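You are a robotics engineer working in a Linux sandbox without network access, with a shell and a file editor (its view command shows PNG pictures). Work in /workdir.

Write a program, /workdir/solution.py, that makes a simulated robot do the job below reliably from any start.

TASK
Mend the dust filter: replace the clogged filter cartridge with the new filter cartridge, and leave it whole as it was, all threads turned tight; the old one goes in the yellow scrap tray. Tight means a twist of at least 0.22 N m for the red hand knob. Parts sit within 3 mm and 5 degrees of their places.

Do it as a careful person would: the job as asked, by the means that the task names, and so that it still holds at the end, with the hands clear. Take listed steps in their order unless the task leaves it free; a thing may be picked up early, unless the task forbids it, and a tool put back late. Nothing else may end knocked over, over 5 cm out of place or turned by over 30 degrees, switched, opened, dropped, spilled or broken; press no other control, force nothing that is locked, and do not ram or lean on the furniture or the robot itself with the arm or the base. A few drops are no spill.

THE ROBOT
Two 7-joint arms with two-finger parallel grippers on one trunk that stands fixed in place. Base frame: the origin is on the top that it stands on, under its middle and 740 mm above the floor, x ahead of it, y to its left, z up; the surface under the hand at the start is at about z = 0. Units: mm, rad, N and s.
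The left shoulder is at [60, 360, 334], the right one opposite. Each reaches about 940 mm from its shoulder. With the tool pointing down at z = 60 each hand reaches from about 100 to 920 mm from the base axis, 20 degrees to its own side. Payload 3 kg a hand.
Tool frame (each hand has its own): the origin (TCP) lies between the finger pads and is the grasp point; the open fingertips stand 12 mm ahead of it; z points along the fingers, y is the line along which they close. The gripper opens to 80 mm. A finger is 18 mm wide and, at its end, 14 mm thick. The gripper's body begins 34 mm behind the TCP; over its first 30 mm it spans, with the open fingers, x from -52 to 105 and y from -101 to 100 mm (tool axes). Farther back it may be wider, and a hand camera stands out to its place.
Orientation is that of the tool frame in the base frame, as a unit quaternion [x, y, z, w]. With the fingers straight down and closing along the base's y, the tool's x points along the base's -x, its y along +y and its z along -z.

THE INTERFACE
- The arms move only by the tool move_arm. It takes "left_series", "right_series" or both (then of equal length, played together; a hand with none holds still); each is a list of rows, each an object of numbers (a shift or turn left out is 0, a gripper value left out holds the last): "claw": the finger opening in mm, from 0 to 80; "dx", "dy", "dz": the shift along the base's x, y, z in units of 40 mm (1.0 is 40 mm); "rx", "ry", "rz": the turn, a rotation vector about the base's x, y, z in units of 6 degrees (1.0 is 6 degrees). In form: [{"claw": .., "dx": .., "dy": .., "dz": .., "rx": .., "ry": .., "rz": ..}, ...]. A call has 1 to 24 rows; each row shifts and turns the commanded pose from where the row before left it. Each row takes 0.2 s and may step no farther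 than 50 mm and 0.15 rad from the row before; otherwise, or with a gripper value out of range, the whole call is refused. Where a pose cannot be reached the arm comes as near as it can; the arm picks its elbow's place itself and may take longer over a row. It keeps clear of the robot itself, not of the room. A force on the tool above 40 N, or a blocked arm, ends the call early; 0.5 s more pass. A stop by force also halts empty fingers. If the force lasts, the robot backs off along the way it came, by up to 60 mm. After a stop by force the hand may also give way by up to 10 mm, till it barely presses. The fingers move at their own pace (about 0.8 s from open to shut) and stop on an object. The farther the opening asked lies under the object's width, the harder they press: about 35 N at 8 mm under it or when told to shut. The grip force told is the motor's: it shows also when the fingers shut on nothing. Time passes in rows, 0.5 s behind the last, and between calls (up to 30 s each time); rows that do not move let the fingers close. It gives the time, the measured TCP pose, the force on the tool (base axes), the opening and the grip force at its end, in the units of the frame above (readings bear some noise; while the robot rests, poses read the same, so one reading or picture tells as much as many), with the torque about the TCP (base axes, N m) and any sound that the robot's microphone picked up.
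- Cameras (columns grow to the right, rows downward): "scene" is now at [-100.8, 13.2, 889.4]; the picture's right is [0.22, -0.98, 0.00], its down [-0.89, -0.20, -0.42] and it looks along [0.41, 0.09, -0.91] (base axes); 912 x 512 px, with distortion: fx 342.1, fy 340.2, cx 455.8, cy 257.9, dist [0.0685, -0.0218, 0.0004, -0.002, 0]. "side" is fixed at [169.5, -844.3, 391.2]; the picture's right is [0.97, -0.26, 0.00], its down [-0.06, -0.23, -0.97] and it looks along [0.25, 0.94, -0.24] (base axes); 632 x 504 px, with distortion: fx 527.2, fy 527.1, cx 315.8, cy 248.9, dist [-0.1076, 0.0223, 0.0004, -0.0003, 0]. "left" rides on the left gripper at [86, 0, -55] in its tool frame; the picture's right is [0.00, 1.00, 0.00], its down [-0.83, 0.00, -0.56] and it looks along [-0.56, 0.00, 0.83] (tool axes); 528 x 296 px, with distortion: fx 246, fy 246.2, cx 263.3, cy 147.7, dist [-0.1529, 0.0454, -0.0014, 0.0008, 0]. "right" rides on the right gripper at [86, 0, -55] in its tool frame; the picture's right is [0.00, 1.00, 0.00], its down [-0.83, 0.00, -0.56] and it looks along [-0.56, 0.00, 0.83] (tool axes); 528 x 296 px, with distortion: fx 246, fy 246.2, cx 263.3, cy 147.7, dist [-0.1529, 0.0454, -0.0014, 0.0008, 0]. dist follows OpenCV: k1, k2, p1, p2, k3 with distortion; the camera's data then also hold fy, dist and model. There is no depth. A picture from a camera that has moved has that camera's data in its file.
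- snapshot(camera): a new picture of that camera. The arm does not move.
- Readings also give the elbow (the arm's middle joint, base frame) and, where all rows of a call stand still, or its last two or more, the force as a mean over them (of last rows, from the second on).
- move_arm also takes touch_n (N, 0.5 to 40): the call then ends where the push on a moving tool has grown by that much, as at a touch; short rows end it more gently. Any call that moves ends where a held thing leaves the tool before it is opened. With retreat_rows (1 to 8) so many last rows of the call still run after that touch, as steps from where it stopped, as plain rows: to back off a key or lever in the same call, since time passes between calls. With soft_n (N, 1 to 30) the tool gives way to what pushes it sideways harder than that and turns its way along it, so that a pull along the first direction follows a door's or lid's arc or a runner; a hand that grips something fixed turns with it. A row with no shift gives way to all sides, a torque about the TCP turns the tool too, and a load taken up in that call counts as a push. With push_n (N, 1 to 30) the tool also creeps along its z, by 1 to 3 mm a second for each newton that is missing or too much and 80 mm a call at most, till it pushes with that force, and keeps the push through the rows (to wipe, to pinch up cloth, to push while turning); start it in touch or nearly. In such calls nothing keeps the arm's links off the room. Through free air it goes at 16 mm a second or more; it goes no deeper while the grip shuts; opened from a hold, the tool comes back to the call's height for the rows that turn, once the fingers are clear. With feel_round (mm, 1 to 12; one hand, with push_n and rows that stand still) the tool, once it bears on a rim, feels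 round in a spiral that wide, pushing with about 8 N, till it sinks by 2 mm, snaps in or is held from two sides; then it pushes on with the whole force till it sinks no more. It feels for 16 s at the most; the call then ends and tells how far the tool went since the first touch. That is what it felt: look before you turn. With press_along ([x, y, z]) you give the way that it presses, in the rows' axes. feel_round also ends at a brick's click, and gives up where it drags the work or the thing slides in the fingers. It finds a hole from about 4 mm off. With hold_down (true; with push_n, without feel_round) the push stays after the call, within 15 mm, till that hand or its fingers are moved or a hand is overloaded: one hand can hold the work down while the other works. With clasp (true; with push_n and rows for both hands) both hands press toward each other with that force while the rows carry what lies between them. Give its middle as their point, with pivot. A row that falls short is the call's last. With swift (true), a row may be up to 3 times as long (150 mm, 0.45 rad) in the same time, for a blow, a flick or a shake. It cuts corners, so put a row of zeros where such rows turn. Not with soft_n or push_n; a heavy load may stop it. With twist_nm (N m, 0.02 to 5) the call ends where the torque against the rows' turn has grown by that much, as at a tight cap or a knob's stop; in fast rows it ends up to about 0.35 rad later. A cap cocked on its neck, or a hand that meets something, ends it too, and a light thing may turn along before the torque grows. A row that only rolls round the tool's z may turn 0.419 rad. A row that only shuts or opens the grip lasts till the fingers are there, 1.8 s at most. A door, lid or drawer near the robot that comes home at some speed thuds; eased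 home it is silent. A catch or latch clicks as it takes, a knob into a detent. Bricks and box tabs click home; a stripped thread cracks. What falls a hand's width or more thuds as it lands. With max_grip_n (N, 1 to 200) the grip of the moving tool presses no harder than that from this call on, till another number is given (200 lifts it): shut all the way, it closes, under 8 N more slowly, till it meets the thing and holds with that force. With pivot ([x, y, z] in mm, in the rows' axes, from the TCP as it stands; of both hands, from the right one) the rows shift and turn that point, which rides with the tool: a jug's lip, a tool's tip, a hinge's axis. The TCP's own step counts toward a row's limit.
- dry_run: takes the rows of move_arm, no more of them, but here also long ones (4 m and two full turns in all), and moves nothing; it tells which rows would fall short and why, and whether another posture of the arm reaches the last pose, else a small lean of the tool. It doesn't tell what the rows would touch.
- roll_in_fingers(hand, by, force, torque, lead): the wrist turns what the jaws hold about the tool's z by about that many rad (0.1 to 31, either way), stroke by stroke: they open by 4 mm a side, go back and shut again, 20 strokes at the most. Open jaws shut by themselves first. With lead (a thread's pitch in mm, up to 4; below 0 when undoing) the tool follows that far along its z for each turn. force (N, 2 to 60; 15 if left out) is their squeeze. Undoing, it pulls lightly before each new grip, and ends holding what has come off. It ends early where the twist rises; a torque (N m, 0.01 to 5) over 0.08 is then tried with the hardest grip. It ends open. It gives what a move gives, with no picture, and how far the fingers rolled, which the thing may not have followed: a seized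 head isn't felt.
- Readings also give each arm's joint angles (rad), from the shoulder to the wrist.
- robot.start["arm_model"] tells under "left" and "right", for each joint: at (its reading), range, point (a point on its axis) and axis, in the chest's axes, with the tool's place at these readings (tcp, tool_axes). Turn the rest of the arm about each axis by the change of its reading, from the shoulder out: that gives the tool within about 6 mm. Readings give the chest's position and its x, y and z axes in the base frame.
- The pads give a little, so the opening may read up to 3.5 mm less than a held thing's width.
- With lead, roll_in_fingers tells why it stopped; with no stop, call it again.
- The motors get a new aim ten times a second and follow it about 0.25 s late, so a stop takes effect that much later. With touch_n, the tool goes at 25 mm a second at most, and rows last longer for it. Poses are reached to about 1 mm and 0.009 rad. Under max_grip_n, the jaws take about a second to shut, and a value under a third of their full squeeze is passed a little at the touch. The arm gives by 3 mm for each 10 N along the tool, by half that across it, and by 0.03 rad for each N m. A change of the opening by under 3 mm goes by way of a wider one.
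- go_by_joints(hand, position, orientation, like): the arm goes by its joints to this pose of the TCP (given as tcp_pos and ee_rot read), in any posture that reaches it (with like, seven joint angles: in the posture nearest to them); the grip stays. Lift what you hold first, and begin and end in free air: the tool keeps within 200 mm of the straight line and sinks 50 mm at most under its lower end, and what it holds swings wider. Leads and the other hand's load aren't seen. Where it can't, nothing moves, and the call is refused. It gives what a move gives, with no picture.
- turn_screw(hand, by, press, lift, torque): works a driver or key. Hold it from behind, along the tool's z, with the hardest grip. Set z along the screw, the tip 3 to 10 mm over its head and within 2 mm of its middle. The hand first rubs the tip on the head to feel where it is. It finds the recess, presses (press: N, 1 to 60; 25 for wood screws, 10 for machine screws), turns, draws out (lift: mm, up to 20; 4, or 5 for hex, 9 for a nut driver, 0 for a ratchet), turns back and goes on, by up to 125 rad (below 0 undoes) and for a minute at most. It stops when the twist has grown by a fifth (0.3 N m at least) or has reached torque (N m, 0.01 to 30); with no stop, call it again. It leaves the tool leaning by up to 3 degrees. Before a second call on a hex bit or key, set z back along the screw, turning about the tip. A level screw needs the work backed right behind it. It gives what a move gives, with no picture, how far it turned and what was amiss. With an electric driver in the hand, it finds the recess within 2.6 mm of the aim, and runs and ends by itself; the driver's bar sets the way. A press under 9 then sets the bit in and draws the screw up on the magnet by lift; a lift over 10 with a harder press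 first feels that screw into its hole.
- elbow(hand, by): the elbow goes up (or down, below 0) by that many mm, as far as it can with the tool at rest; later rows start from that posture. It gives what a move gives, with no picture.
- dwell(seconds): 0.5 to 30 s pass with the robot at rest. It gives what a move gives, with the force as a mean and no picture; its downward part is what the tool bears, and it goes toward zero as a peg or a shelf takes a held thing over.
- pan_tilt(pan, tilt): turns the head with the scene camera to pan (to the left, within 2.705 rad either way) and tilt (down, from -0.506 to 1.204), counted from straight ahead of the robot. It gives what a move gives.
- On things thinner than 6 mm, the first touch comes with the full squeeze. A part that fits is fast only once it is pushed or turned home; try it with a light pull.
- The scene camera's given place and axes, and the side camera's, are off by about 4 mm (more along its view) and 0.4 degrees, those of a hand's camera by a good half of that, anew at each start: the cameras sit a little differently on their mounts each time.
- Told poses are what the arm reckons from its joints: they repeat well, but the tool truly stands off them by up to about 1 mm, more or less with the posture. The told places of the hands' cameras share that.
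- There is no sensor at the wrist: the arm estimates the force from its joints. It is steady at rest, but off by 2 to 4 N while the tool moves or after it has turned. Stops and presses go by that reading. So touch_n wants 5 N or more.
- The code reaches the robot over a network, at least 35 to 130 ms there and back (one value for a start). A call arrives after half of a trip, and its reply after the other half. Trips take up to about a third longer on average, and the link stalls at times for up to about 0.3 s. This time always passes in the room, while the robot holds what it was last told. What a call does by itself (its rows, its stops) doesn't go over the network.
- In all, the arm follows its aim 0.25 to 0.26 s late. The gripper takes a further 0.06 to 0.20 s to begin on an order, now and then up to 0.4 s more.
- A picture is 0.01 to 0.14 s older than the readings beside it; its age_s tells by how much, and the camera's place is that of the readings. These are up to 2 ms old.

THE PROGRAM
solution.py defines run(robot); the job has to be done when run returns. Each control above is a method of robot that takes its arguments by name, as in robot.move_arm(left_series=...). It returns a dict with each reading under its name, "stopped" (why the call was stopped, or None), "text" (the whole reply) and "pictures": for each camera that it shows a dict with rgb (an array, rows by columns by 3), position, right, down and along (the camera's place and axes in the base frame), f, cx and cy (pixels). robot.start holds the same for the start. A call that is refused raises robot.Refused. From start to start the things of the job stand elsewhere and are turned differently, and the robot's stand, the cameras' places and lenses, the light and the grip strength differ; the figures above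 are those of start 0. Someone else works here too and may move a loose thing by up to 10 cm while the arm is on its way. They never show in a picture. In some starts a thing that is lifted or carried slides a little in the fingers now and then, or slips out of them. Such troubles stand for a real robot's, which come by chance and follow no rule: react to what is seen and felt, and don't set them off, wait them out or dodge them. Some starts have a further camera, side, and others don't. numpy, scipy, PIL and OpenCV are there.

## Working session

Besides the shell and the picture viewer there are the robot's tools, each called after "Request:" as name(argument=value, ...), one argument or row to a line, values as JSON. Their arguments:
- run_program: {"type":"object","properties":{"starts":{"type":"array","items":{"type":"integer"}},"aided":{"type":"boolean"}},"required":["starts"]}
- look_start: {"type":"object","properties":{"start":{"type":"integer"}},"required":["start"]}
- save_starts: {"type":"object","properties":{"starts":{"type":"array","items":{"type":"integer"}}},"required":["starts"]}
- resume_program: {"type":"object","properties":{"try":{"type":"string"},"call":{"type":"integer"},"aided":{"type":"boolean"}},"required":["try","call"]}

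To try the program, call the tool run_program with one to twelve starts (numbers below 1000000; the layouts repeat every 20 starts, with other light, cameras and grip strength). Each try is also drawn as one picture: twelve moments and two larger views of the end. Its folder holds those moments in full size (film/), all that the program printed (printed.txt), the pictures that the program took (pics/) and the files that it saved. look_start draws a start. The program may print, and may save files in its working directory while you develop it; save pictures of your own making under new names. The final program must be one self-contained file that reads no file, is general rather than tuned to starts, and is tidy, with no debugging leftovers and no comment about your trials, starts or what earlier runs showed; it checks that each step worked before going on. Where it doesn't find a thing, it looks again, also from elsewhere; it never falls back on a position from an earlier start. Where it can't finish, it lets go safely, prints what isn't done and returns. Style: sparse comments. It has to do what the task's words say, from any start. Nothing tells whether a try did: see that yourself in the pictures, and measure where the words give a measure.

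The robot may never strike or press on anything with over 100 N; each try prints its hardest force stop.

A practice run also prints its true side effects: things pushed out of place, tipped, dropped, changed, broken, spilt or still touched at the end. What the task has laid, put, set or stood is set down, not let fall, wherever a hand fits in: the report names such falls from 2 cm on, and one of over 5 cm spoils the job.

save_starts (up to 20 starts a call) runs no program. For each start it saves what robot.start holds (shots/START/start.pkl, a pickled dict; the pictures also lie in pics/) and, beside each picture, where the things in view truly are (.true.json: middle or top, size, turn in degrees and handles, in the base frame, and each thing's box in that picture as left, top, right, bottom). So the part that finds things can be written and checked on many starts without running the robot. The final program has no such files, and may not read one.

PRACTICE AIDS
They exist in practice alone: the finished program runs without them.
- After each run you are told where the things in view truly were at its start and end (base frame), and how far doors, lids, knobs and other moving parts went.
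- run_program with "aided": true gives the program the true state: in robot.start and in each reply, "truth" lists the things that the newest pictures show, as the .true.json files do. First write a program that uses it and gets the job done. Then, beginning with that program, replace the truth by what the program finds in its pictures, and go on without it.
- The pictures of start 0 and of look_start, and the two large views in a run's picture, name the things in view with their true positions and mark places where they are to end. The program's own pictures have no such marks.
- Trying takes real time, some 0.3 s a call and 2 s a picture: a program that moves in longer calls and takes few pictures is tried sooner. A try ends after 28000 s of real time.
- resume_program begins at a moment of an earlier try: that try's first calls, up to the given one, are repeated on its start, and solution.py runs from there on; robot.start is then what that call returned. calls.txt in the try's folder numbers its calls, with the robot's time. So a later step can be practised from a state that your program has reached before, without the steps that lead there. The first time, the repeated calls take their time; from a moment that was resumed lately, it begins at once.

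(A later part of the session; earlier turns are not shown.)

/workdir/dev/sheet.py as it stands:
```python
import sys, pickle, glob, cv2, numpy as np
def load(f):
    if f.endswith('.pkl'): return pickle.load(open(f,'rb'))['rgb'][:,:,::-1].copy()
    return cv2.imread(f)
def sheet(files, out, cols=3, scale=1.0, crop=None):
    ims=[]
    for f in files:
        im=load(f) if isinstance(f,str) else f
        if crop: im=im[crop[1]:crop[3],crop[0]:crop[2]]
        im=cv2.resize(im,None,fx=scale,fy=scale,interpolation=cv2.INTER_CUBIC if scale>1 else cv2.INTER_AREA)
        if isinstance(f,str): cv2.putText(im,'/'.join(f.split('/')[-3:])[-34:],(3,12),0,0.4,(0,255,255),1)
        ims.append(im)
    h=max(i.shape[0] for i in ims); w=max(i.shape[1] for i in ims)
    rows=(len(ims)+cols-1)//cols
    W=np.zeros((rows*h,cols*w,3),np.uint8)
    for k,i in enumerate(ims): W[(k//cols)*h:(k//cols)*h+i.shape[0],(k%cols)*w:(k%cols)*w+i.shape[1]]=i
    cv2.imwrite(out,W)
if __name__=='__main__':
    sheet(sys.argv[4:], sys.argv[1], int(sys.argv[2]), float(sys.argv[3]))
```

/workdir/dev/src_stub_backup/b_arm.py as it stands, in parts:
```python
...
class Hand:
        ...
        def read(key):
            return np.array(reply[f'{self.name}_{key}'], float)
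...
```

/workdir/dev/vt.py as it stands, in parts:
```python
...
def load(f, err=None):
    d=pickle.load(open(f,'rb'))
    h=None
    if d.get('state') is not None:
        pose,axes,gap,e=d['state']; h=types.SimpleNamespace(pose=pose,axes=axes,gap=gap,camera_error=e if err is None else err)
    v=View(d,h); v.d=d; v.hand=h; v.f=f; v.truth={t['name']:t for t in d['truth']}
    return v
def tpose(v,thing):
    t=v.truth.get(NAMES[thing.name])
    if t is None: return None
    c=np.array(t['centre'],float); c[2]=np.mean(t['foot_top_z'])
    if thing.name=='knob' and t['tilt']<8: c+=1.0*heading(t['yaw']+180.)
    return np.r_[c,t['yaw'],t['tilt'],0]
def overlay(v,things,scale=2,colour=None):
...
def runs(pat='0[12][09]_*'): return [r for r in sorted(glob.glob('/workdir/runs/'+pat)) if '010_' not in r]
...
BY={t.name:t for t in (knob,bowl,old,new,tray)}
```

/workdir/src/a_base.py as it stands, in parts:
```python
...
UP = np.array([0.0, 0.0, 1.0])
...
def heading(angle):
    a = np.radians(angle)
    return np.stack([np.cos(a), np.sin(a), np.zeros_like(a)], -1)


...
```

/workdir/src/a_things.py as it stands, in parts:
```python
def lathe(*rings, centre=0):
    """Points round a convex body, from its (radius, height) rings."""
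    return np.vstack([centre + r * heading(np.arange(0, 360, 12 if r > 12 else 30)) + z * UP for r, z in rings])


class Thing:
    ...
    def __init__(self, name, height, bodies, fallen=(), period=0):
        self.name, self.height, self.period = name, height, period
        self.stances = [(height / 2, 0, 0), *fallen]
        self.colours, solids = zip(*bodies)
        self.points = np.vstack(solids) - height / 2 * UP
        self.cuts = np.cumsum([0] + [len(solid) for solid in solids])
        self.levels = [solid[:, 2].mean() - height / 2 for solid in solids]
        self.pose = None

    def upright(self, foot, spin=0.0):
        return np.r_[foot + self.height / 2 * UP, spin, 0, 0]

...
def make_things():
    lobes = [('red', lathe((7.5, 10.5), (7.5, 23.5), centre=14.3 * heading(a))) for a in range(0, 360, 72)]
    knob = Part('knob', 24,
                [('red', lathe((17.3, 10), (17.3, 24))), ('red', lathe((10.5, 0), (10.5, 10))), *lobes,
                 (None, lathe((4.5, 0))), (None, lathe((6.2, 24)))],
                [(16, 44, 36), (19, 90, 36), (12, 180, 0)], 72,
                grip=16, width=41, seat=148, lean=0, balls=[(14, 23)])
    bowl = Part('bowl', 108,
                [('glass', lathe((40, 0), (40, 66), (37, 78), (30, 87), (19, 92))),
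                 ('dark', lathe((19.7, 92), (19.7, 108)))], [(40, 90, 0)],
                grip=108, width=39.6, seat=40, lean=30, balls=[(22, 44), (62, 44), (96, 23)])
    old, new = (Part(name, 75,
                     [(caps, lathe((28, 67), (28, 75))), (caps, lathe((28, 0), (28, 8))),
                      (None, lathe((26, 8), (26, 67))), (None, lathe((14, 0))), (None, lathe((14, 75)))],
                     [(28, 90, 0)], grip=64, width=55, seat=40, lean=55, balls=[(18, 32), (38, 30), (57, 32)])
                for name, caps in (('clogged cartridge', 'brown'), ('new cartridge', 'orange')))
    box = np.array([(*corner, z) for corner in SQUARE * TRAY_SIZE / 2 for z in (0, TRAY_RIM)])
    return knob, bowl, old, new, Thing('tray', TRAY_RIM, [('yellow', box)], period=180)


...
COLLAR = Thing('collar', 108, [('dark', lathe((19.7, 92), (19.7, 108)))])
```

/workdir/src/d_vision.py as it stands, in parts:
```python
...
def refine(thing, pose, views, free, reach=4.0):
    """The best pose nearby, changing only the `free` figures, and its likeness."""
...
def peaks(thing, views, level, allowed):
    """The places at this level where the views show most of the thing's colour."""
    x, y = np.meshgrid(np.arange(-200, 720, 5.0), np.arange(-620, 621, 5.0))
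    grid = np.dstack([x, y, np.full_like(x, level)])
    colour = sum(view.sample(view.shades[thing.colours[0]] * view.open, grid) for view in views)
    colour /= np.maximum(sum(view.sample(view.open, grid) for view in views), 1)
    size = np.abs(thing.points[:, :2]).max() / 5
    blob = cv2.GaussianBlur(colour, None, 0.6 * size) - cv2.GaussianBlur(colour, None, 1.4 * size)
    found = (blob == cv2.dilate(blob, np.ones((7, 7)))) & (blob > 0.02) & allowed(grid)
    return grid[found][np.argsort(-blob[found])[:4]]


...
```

View /workdir/v/a.png

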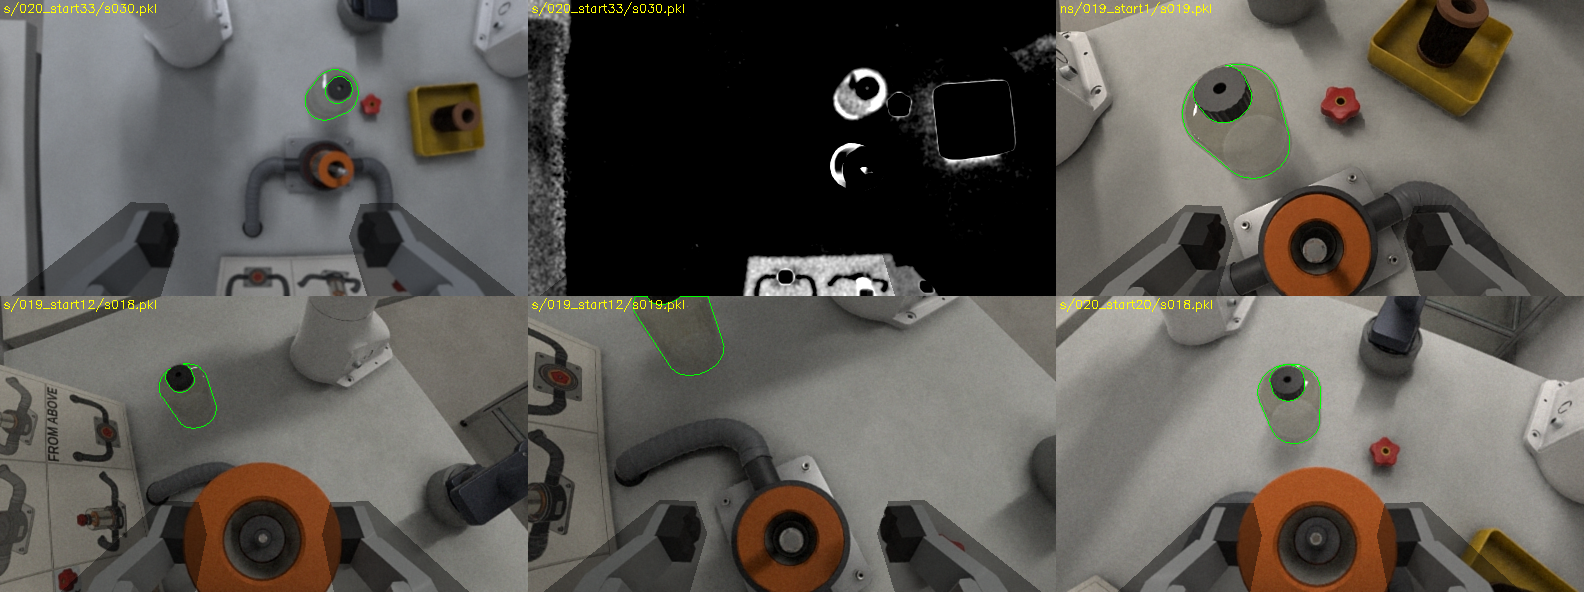

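```bash
cd /workdir; python3 - <<'E'
s=open('src/a_things.py').read()
s=s.replace("lathe((40, 0), (40, 66), (37, 78), (30, 87), (19, 92))","lathe((39, 0), (39, 85), (28, 92))").replace("19.7","19.2")
open('src/a_things.py','w').write(s)
s=open('src/d_vision.py').read()
s=s.replace("""    size = np.abs(thing.points[:, :2]).max() / 5
""","""    size = thing.radius / 5
""")
s=s.replace("""    return grid[found][np.argsort(-blob[found])[:4]]
""","""    around = np.vstack([np.zeros(3), 0.35 * thing.radius * heading(np.arange(0, 360, 60))])
    return (grid[found][np.argsort(-blob[found])[:4], None] + around).reshape(-1, 3)
""")
open('src/d_vision.py','w').write(s)
s=open('src/a_things.py').read()
s=s.replace("        self.cuts =","        self.radius = self.points[:, 0].max()\n        self.cuts =")
open('src/a_things.py','w').write(s)
E
cd dev; cat > v7.py <<'E'
from vt import *
import v2
def inhand(part,v,start=None):
    h=v.hand; th=COLLAR if part is bowl else part
    p=part.upright(h.pose[:3]-part.grip*UP,h.pose[3])
    spins=(0,36) if part is knob else (0,)
    r=max((refine(th,p+[0,0,0,a,0,0],[v],(0,1,2),2.0) for a in spins),key=lambda r:r[1])
    d=r[0][:3]-p[:3]; y=h.pose[3]
    return np.array([d@heading(y),d@heading(y+90),d[2]]),r[1]
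for run in runs():
    vs=[load(f) for f in sorted(glob.glob(run+'/s*.pkl'))]
    out=run[-8:]; last=None
    for v in vs:
        tag=v.d['tag']
        if tag.startswith('gripped'): last=inhand(BY[tag[8:]],v)
        if tag.startswith('held'):
            d,s=inhand(BY[tag[5:]],v); out+=' |%s %s %.2f %.2f'%(tag[5],' '.join('%4.1f'%k for k in d-last[0]),last[1],s)
    print(out)
E
time python3 v7.py
```

```text
9_start1 |k  0.1 -1.4 -1.3 0.61 0.69 |b  0.1 -0.2 -0.0 0.53 0.58 |c -0.5 -0.4 -1.4 0.81 0.77 |n  0.2  0.2  0.3 0.83 0.83 |b -0.0  0.1 -0.6 0.61 0.58 |k -0.1 -0.2  0.0 0.78 0.78
_start10 |k -5.0  0.0  6.7 0.62 0.12
_start12 |k -6.4  6.4 15.2 0.67 0.13 |b  0.6  0.5 -0.0 0.54 0.69 |c  0.3 -0.2 -1.0 0.88 0.85 |n -0.1  0.0  0.3 0.82 0.81 |b -0.1  0.3 -0.2 0.67 0.67 |k -0.0  0.0 -0.4 0.79 0.83
9_start3 |k  0.1 -0.9 -1.7 0.62 0.80 |b  0.4 -0.6 -0.0 0.51 0.71 |c -4.2 -0.9 -0.3 0.86 0.89 |n  0.0  0.2  0.1 0.83 0.81 |b  0.0  0.3 -0.5 0.61 0.61 |k  1.0  0.0  0.0 0.63 0.86
_start20 |k -1.2 -0.2 -1.4 0.61 0.82 |b  0.7 -0.3 -0.4 0.46 0.59 |c -0.5 -0.3 -2.1 0.86 0.81 |n  0.5  0.1  0.6 0.83 0.82 |b  0.5 -0.2 -1.0 0.61 0.56 |k  2.4 -0.1 -0.9 0.85 0.77
_start22 |k  4.2  0.1 -1.4 0.64 0.69 |b -0.1 -0.1  0.3 0.47 0.65 |c -0.1 -0.9 -0.3 0.87 0.85 |n -1.0 -0.1 -0.1 0.83 0.81 |b -0.3  0.5  0.1 0.63 0.60 |k  1.9 -0.6 -0.4 0.80 0.73
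_start24 |k -0.8 -0.9 -1.1 0.66 0.81 |b  0.4 -0.2 -0.8 0.46 0.56 |c  0.5  0.6 -0.4 0.84 0.84 |n  0.3 -0.4  0.1 0.83 0.81 |b  0.2  0.1 -1.1 0.55 0.61 |k  0.5 -0.1 -0.1 0.83 0.78
_start25 |k -0.5 -1.0 -1.7 0.55 0.84 |b  0.3 -0.1 -0.4 0.37 0.48 |c -0.1 -0.7 -0.5 0.86 0.87 |n -1.0 -0.1  0.1 0.77 0.79 |b  1.4 -0.7 -3.2 0.48 0.42 |k  2.1 -0.6 -0.6 0.75 0.73
_start27 |k  0.1 -0.4 -2.4 0.66 0.82 |b  0.5  0.1 -0.5 0.51 0.56 |c  0.1 -0.1 -0.4 0.85 0.83 |n -0.1 -0.4  0.2 0.81 0.80 |b  0.4  0.1 -0.3 0.60 0.60 |k  1.3  0.8 -0.3 0.76 0.82
_start28 |k -2.1 -1.5 -2.3 0.65 0.82 |b  0.1 -0.3  0.6 0.54 0.61 |c -0.1 -0.6 -1.5 0.86 0.89 |n  0.1  0.1  0.4 0.83 0.82 |b -0.0  0.4 -0.6 0.55 0.68 |k  0.6  0.5 -0.5 0.77 0.78
_start29 |k -1.1 -0.3 -2.9 0.61 0.63 |b  0.6  0.2  0.1 0.44 0.56 |c -0.4 -0.2 -1.2 0.84 0.83 |n -0.6 -0.1 -0.1 0.82 0.82 |b  0.1 -0.1 -0.4 0.58 0.54 |k  1.5 -0.7 -0.1 0.61 0.81
_start30 |k  1.2 -1.4 -1.2 0.60 0.75 |b  0.4 -0.1 -0.1 0.47 0.66 |c -1.3  0.9 -0.9 0.82 0.86 |n  0.2 -0.2 -0.3 0.82 0.82 |b  0.4  0.1 -0.3 0.63 0.57
_start31 |k -1.5 -0.2 -2.1 0.69 0.82 |b  0.5 -0.1  0.1 0.48 0.64 |c -0.3 -0.4 -1.0 0.83 0.85 |n  0.0 -0.0  0.8 0.82 0.80
_start33 |k  0.2 -0.3 -2.2 0.60 0.82 |c -0.2 -0.0 -0.3 0.86 0.83 |n  0.1  0.1  0.1 0.83 0.81 |b  0.9  0.4 -0.4 0.62 0.63 |k  1.2  0.5 -0.7 0.74 0.79
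_start34 |k -0.2  0.5 -2.4 0.56 0.79 |b  0.5  0.5  0.4 0.44 0.60 |c -0.1 -0.6 -2.0 0.73 0.72 |n -0.0  0.3 -0.5 0.82 0.82 |b -0.1 -0.2 -0.3 0.60 0.49 |k  1.6  0.3 -0.6 0.81 0.83
_start38 |k -2.2 -0.8 -1.0 0.60 0.51 |b  0.1 -0.2 -0.1 0.48 0.58 |c  0.1 -0.1 -1.0 0.83 0.79 |n  0.3 -0.3  0.0 0.82 0.80
real	0m34.426s
user	0m33.798s
sys	0m0.702s
```

```bash
cd /workdir/dev; cat > v8.py <<'E'
from vt import *
ims=[]
for run in runs():
    fs=sorted(glob.glob(run+'/s*.pkl')); out=run[-8:]
    for f in fs:
        d=pickle.load(open(f,'rb')); tag=d['tag']
        if tag.startswith(('gripped','held')) and ('knob' in tag or 'bowl' in tag):
            v=load(f); th=BY[tag.split(' ',1)[1]]; p=tpose(v,th); h=v.hand
            if p is None: continue
            dd=p[:3]-(h.pose[:3]-th.grip*UP+th.height/2*UP); y=h.pose[3]
            out+=' |%s%s %4.1f %4.1f %4.1f t%d'%(tag[0],th.name[0],dd@heading(y),dd@heading(y+90),dd[2],p[4])
            if 'knob' in tag and int(f[-7:-4])>12 and run[-2:] in ('20','22','25','34','27','29'): ims.append(overlay(v,[],1)[170:,160:370])
    print(out)
sheet(ims,'/workdir/v/a.png',4,1.8)
E
python3 v8.py
```

```text
9_start1 |gk  0.2  0.2 -2.4 t0 |hk  0.7 -0.4 -4.0 t1 |gb  0.1  0.6 -0.2 t0 |hb -0.1 -0.6 -0.1 t0 |gb -0.1  0.3  0.5 t0 |hb -0.7  0.2  0.3 t0 |gk  0.4 -0.4 -2.2 t0 |hk  0.3 -0.3 -2.0 t0
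_start10 |gk -0.2 -0.7 -1.8 t0 |hk -0.1  0.0 -13.7 t16
_start12 |gk -0.1 -0.1 -2.2 t0 |hk -0.6 -0.2 -4.9 t0 |gb -0.1  0.1 -0.1 t0 |hb  0.1  0.3  0.0 t0 |gb  0.4 -0.2  0.7 t0 |hb  0.3 -0.2  0.8 t0 |gk  0.0 -0.6 -2.3 t0 |hk -0.4  0.3 -2.5 t0
9_start3 |gk -0.1  0.0 -1.7 t0 |hk  0.5 -0.5 -3.9 t0 |gb  0.4  0.1 -0.4 t0 |hb  0.6  0.3 -0.6 t0 |gb  0.0  0.1  0.4 t0 |hb -0.3  0.5  0.1 t0 |gk  0.3 -0.1 -2.0 t0 |hk  0.5  0.1 -2.1 t0
_start20 |gk -0.0  0.6  0.0 t0 |hk -0.6  0.4 -2.1 t0 |gb -0.1 -0.3 -0.2 t0 |hb  0.3 -0.0 -0.1 t0 |gb  0.0  0.5 -0.8 t0 |hb -0.2  0.8 -0.7 t0 |gk  0.0  1.2 -0.1 t0 |hk  0.2 -0.3  0.1 t0
_start22 |gk  0.3 -0.4  0.0 t0 |hk  5.8 -0.5 -2.3 t1 |gb -0.1 -0.3 -0.6 t0 |hb -0.2  0.2 -0.4 t0 |gb -0.3  0.2 -0.4 t0 |hb -1.1  0.6 -0.2 t0 |gk -0.2  0.1  0.1 t0 |hk -0.2  0.0  0.0 t1
_start24 |gk -0.2 -0.8 -0.4 t0 |hk -1.4  0.3 -1.8 t0 |gb -0.2 -0.1  0.3 t0 |hb -0.5 -0.4 -0.8 t0 |gb -0.1 -0.3  0.6 t0 |hb -0.3 -0.3  0.0 t0 |gk -0.4  0.1  0.0 t0 |hk -0.1  1.4  0.3 t1
_start25 |gk  0.4 -0.1  0.0 t0 |hk -0.1 -0.7 -1.9 t0 |gb  0.1 -0.1  0.5 t0 |gb -0.4  0.4  0.0 t0 |hb  0.1  0.1  0.3 t0 |gb -0.1 -0.4  0.3 t0 |hb -0.1  0.1  0.9 t0 |gk -0.2 -0.2  0.2 t0 |hk -0.1  0.3  0.7 t0
_start27 |gk -0.2 -0.3  0.5 t0 |hk -0.6 -0.8 -1.7 t0 |gb  0.2  0.2 -0.1 t0 |hb  0.3  0.0  0.0 t0 |gb  0.6 -0.1 -0.1 t0 |hb -0.3  0.1  0.2 t0 |gk -0.0 -0.5  0.2 t0 |hk -0.6  0.7  0.1 t0
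_start28 |gk  0.4  0.3  0.3 t0 |hk  0.2  0.0 -2.1 t0 |gb  0.5  0.1 -0.5 t0 |hb  0.6 -0.1 -0.5 t0 |gb  0.0 -0.1 -0.1 t0 |gb -0.3  0.1  0.4 t0 |hb  0.0  0.0  0.1 t0 |gk  0.1 -0.3  0.3 t0 |hk  0.3 -0.1  0.0 t0
_start29 |gk -0.1 -0.1  0.5 t0 |hk -1.0 -0.2 -2.5 t0 |gb -0.6 -0.3 -0.2 t0 |hb  0.5  0.3 -0.2 t0 |gb  0.0  0.0 -0.5 t0 |hb -0.9 -0.9 -0.3 t0 |gk  0.1  0.0 -0.3 t0 |hk  0.1  0.7  0.0 t0
_start30 |gk -0.4  0.2 -0.2 t0 |hk  2.2 -0.5 -1.9 t0 |gb -0.1 -0.2  0.3 t0 |hb  0.3  0.1  0.1 t0 |gb  0.5  0.1  0.3 t0 |gb  1.0  0.2  0.1 t0 |hb  0.4 -0.4  0.3 t0 |gk  0.4  0.3 -0.2 t0
_start31 |gk  0.4  0.2 -0.1 t0 |hk -0.2 -0.3 -2.7 t0 |gb -0.4  0.0  0.2 t0 |hb -0.5  0.2  0.5 t0
_start33 |gk -0.3 -0.2  0.1 t0 |hk -0.2 -0.4 -1.3 t0 |gb  0.4  0.2 -0.5 t0 |gb  0.2 -0.2  0.1 t0 |gb -0.3 -0.3  0.1 t0 |hb -0.1  0.2  0.3 t0 |gk  0.2 -0.2 -0.1 t0 |hk  0.5 -0.2  0.4 t0
_start34 |gk -0.3 -0.1  0.3 t0 |hk  1.0  0.7 -2.7 t0 |gb  0.1 -0.2 -0.4 t0 |hb  0.2  1.3 -0.4 t0 |gb  0.3 -0.0  0.0 t0 |hb  0.2  1.0 -0.2 t1 |gk -0.5  0.7  0.0 t0 |hk -1.3  0.2 -0.1 t0
_start38 |gk  0.2 -0.1  0.2 t0 |hk -0.6 -0.5 -2.6 t0 |gb -0.3 -0.0 -0.1 t0 |hb -0.1  0.0 -0.4 t0
```

View /workdir/v/a.png

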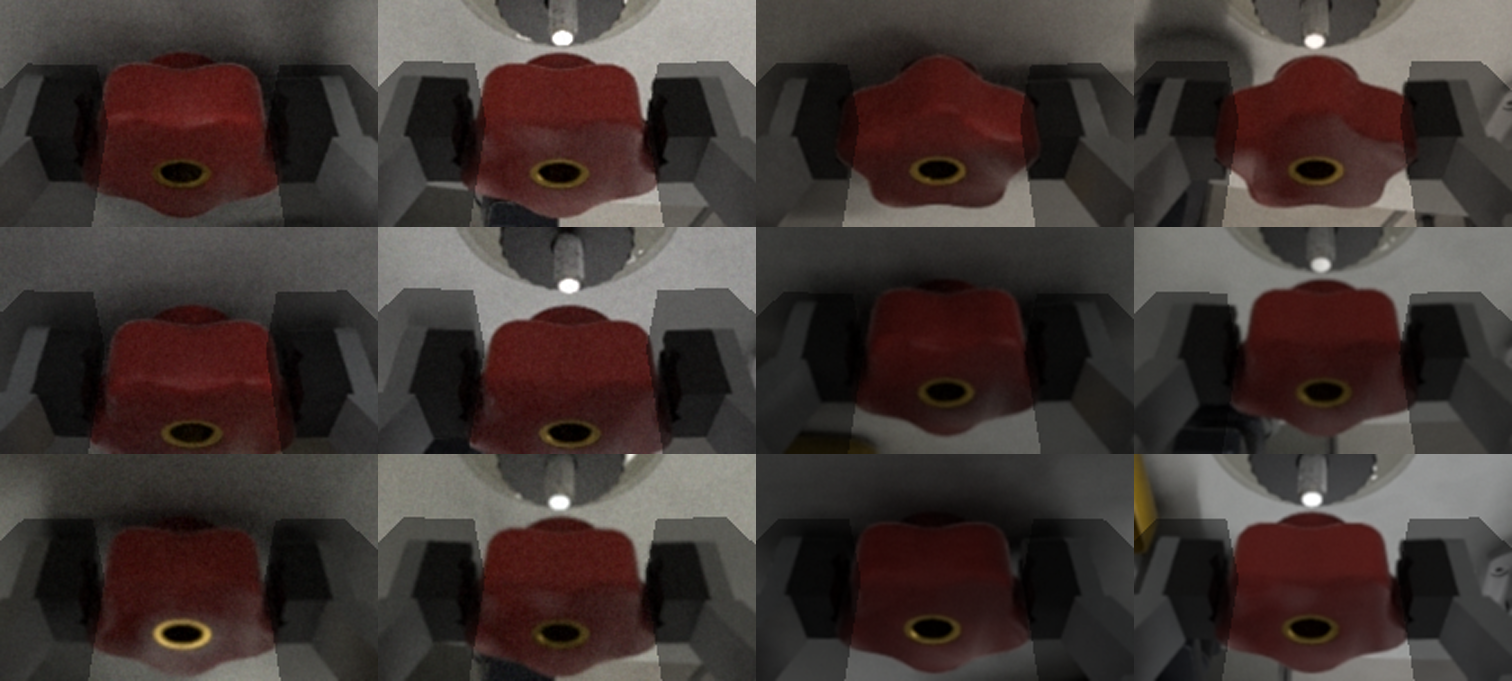

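```bash
cd /workdir; for s in 20 24 29 34; do echo == $s; grep -v "pic \|truth" runs/020_start$s/printed.txt | tail -22 | head -19 | sed -E "s/ q \[[^]]*\]//; s/ e \[[^]]*\]//" | cut -c1-170; done; grep -A12 "knob touch" runs/020_start22/printed.txt | sed -E "s/ q \[[^]]*\]//" | cut -c1-220; grep truth runs/020_start22/printed.txt | tail -17 | cut -c1-50 | tr '\n' ';'
```

```text
== 20
    r 325.3 [327.2, 10.9, 162.1, 9.8, 0.2] F [0.4, -1.9, 5.9] T 0.33 g 41.8   
    r 326.9 [327.2, 10.8, 162.0, 9.8, 0.2] F [-0.5, 4.8, 4.7] T 0.23 g 61.7   
  stroke 11 0.33 0.23
    r 329.0 [326.6, 13.5, 161.6, 189.9, 0.4] F [-1.3, 1.3, 0.8] T -0.02 g 61.7   
    r 331.0 [327.1, 10.9, 161.4, 189.5, 0.2] F [1.4, -6.5, 0.6] T 0.01 g 41.8 {'max_grip_n': 15}  
    r 333.7 [329.4, 11.6, 162.2, 9.6, 0.2] F [7.3, -3.5, 2.5] T 0.43 g 42.0   
    r 335.5 [329.3, 11.5, 162.2, 9.6, 0.3] F [-1.8, 2.6, 1.8] T 0.32 g 62.0   
  stroke 12 0.43 0.32
    r 337.7 [326.6, 13.6, 161.4, 190.2, 0.4] F [1.4, 1.4, -0.8] T 0.06 g 62.0   
    r 338.5 [326.6, 13.2, 161.3, 203.5, 0.3] F [0.8, 1.8, 1.3] T 0.06 g 62.0   
    r 339.6 [328.0, 10.5, 161.5, 203.7, 0.0] F [4.8, -8.6, 1.7] T 0.45 g 39.5 {'max_grip_n': 200}  
    r 340.8 [327.9, 10.4, 161.4, 200.7, 0.0] F [3.9, -8.0, 3.7] T 0.82 g 39.6   
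    r 341.9 [327.8, 10.4, 161.4, 197.1, -0.1] F [3.4, -8.5, 2.3] T 0.89 g 39.7   
    r 343.1 [328.0, 10.6, 161.4, 192.7, 0.1] F [2.6, -11.2, 2.9] T 0.61 g 40.0   
    r 344.2 [328.4, 10.8, 161.5, 189.1, -0.0] F [6.1, -5.1, -2.4] T 1.03 g 40.6   
    r 345.8 [328.3, 10.7, 161.5, 189.2, 0.0] F [0.3, 0.3, -1.6] T 0.04 g 79.6   
  final twist 0.99
STEP clear the hands 0 345.8 162.3
    r 347.2 [326.0, 13.2, 297.9, 187.6, 0.2] F [1.5, 0.6, -0.4] T -0.01 g 79.6   
== 24
    r 315.9 [276.7, 11.6, 162.9, 195.2, 0.1] F [-1.0, -1.5, 1.7] T 0.11 g 62.0   
    r 318.0 [276.3, 12.9, 163.0, 195.1, 0.1] F [-3.5, 3.3, 1.9] T 0.05 g 41.9 {'max_grip_n': 15}  
    r 320.2 [277.1, 12.6, 162.2, 14.8, 0.1] F [-5.9, 7.4, 6.3] T 0.57 g 41.9   
    r 321.4 [277.1, 11.8, 162.5, 14.8, 0.1] F [-5.9, 4.4, 6.2] T 0.58 g 61.7   
  stroke 11 0.57 0.58
    r 323.6 [277.0, 11.6, 162.1, 195.2, 0.2] F [-0.6, 0.2, 1.6] T 0.01 g 61.7   
    r 325.8 [276.6, 12.5, 161.7, 194.9, 0.3] F [-0.1, 2.4, 1.4] T -0.07 g 41.9 {'max_grip_n': 15}  
    r 328.0 [275.7, 12.3, 162.5, 14.8, 0.2] F [-6.1, 6.5, 6.5] T 0.72 g 42.2   
    r 329.6 [275.7, 12.3, 162.4, 14.8, 0.2] F [-2.4, 3.6, 6.0] T 0.52 g 62.0   
  stroke 12 0.72 0.52
    r 331.8 [276.8, 11.9, 162.4, 194.9, 0.1] F [-1.8, -0.6, 2.9] T 0.11 g 62.0   
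    r 332.7 [276.7, 11.9, 162.3, 211.1, 0.2] F [-0.9, -2.5, 2.8] T 0.18 g 62.0   
    r 334.4 [277.0, 11.6, 162.2, 210.7, 0.2] F [-0.5, -3.0, 4.0] T 0.19 g 39.4 {'max_grip_n': 200}  
    r 335.5 [276.5, 11.2, 162.1, 208.2, 0.1] F [1.0, -3.0, 3.3] T 0.62 g 39.4   
    r 336.7 [276.2, 11.2, 162.1, 204.4, 0.4] F [-3.3, -0.2, 0.9] T 0.84 g 39.7   
    r 337.9 [277.3, 11.0, 162.1, 202.8, 0.3] F [0.1, 0.2, 0.9] T 0.03 g 79.7   
  final twist 0.8099999999999999
STEP clear the hands 0 337.9 162.5
    r 339.4 [276.6, 11.0, 297.9, 202.8, 0.4] F [0.6, 0.0, 1.9] T -0.05 g 79.7   
== 29
  stroke 10 0.15 0.07
    r 318.1 [327.2, 12.1, 162.7, 189.6, -0.0] F [-1.0, 0.3, -0.9] T -0.07 g 62.0   
    r 320.3 [327.1, 11.9, 163.2, 189.3, -0.0] F [-0.4, 0.2, -1.2] T -0.08 g 42.0 {'max_grip_n': 15}  
    r 322.4 [326.5, 12.4, 162.4, 9.3, 0.1] F [-7.0, 0.1, -1.4] T 0.17 g 42.0   
    r 323.8 [326.5, 12.4, 162.4, 9.3, 0.1] F [-2.6, -2.0, -1.4] T 0.04 g 62.0   
  stroke 11 0.17 0.04
    r 326.0 [327.7, 11.8, 162.2, 189.6, 0.1] F [-0.3, -1.4, -2.0] T -0.09 g 62.0   
    r 328.4 [327.5, 12.6, 162.1, 189.2, 0.1] F [-1.2, 2.2, -2.5] T -0.24 g 41.9 {'max_grip_n': 15}  
    r 330.2 [326.4, 12.3, 161.6, 73.6, 0.1] F [-1.5, -1.6, -0.7] T 0.17 g 41.6  stopped in row 7 (right hand): the force on the tool passed  ['stops so far: 1, the hardes
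    r 331.2 [326.3, 12.3, 161.5, 73.6, 0.1] F [-1.4, -1.2, -1.9] T -0.12 g 61.6   ['stops so far: 1, the hardest at 40 N']
  stroke 12 0.17 -0.12
    r 336.6 [326.6, 12.5, 161.3, 253.7, 0.3] F [0.0, 0.2, -0.8] T -0.18 g 61.6   ['stops so far: 1, the hardest at 40 N']
    r 338.4 [326.9, 12.2, 161.6, 278.8, 0.1] F [-0.3, -0.2, -1.9] T -0.02 g 61.6   ['stops so far: 1, the hardest at 40 N']
    r 340.1 [328.1, 12.4, 161.9, 278.6, 0.2] F [6.6, 3.8, -5.8] T -0.27 g 39.4 {'max_grip_n': 200}  ['stops so far: 1, the hardest at 40 N']
    r 341.2 [328.1, 12.3, 161.9, 276.2, 0.1] F [5.2, 2.2, -5.5] T 0.92 g 39.5   ['stops so far: 1, the hardest at 40 N']
    r 342.8 [328.2, 12.3, 161.9, 276.2, 0.0] F [-1.0, -0.9, -0.1] T -0.13 g 79.4   ['stops so far: 1, the hardest at 40 N']
  final twist 1.05
STEP clear the hands 0 342.8 162.5
    r 344.2 [326.0, 12.0, 300.8, 274.9, 0.2] F [-1.8, -2.0, -2.2] T -0.06 g 79.4   ['stops so far: 1, the hardest at 40 N']
== 34
  stroke 10 -0.54 -0.52
    r 320.4 [278.1, -88.1, 163.0, 187.0, 0.3] F [-0.6, -1.6, 0.8] T -0.05 g 61.8   
    r 322.5 [278.3, -88.1, 162.9, 186.5, 0.2] F [0.6, -0.5, 1.2] T 0.02 g 41.8 {'max_grip_n': 15}  
    r 324.7 [277.3, -87.5, 162.3, 6.3, -0.1] F [-3.0, -0.6, 0.2] T -0.46 g 41.8   
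    r 326.1 [277.4, -87.5, 162.3, 6.2, -0.1] F [-0.4, -3.4, -0.4] T -0.5 g 61.8   
  stroke 11 -0.46 -0.5
    r 328.3 [278.1, -88.3, 161.9, 187.2, -0.0] F [-0.7, -0.1, 1.2] T 0.06 g 61.8   
    r 330.4 [277.8, -87.6, 161.7, 186.5, -0.0] F [-3.3, 2.9, 0.4] T -0.04 g 41.8 {'max_grip_n': 15}  
    r 333.1 [277.5, -87.9, 161.3, 6.3, -0.2] F [-1.9, -2.0, 1.0] T -0.68 g 42.0   
    r 334.0 [278.1, -88.3, 161.8, 6.3, -0.2] F [-2.8, -2.5, -1.3] T -0.67 g 62.1   
  stroke 12 -0.68 -0.67
    r 336.2 [277.8, -88.0, 161.8, 186.8, 0.1] F [0.3, -2.3, 0.1] T 0.03 g 62.1   
    r 337.1 [277.9, -88.1, 161.8, 204.1, 0.1] F [-1.1, -1.5, -1.0] T -0.03 g 62.1   
    r 338.8 [278.3, -88.8, 161.6, 203.8, -0.0] F [0.8, -3.4, 2.2] T -0.27 g 39.4 {'max_grip_n': 200}  
    r 340.0 [278.1, -88.9, 161.6, 201.0, 0.0] F [3.8, -5.8, 0.3] T 0.75 g 39.4   
    r 341.6 [278.1, -88.9, 161.6, 201.0, 0.0] F [0.2, -2.0, 0.1] T -0.11 g 79.5   
  final twist 0.86
STEP clear the hands 0 341.6 162.6
    r 343.1 [277.4, -88.5, 298.0, 199.5, 0.1] F [-1.0, -2.1, -1.6] T -0.06 g 79.5   
  knob touch [ 2.27300000e+02 -3.78000000e+01  1.77000000e+02  1.97718789e+02
 -2.26464395e-01]
    r 253.7 [227.1, -37.7, 175.0, 197.7, -0.2] e [0.1, 0.3, 0.0, 0.1, -0.2] F [0.3, -1.1, -0.1] T -0.02 g 41.7   
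    r 255.9 [227.1, -37.7, 174.0, 18.1, 0.1] e [0.1, 0.3, -0.4, 0.5, 0.1] F [2.5, -7.3, -1.6] T 0.0 g 41.7   
    r 256.7 [227.0, -37.9, 180.1, 17.6, 0.1] e [0.0, 0.1, -0.3, 0.0, 0.1] F [1.1, -7.8, -2.2] T -0.14 g 41.7   
  pull 6.099999999999994
    r 257.5 [227.2, -37.8, 176.5, 17.6, 0.1] e [0.2, 0.2, 0.1, 0.0, 0.1] F [1.9, -8.9, 0.3] T -0.09 g 41.7   
    r 258.7 [227.2, -38.0, 175.5, 17.6, 0.1] e [0.2, 0.0, -0.9, 0.0, 0.1] F [2.6, -8.5, 0.3] T -0.11 g 61.6   
  stroke 0 -0.09 -0.11
    r 261.0 [226.5, -37.6, 175.8, 198.1, 0.1] e [-0.5, 0.4, -0.6, 0.5, 0.1] F [-0.3, -0.4, 0.1] T -0.04 g 61.6   
    pic 32 right stroke knob
  truth 125.0 [156.0, 180.0] 0
    r 263.1 [226.6, -37.9, 175.8, 197.7, 0.1] e [-0.4, 0.1, -0.6, 0.1, 0.1] F [0.2, -1.5, 0.8] T -0.1 g 41.7 {'max_grip_n': 15}  
  truth {'name': 'filter bowl', 'centre': [127.0, ;  truth {'name': 'red hand knob', 'centre': [126.0;  truth 125.0 [156.0, 180.0] 0;  truth -55.0 [155.0, 179.0] 0;  truth 125.0 [154.0, 178.0] 0;  truth -56.0 [154.0, 178.0] 0;  truth 123.0 [153.0, 177.0] 0;  truth -57.0 [152.0, 176.0] 0;  truth 122.0 [152.0, 176.0] 0;  truth -57.0 [151.0, 175.0] 0;  truth 122.0 [151.0, 175.0] 0;  truth -58.0 [150.0, 174.0] 0;  truth 122.0 [149.0, 173.0] 0;  truth -59.0 [149.0, 173.0] 0;  truth 121.0 [148.0, 172.0] 0;  truth 85.0 [148.0, 172.0] 0;  truth 84.0 [148.0, 172.0] 0;
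```

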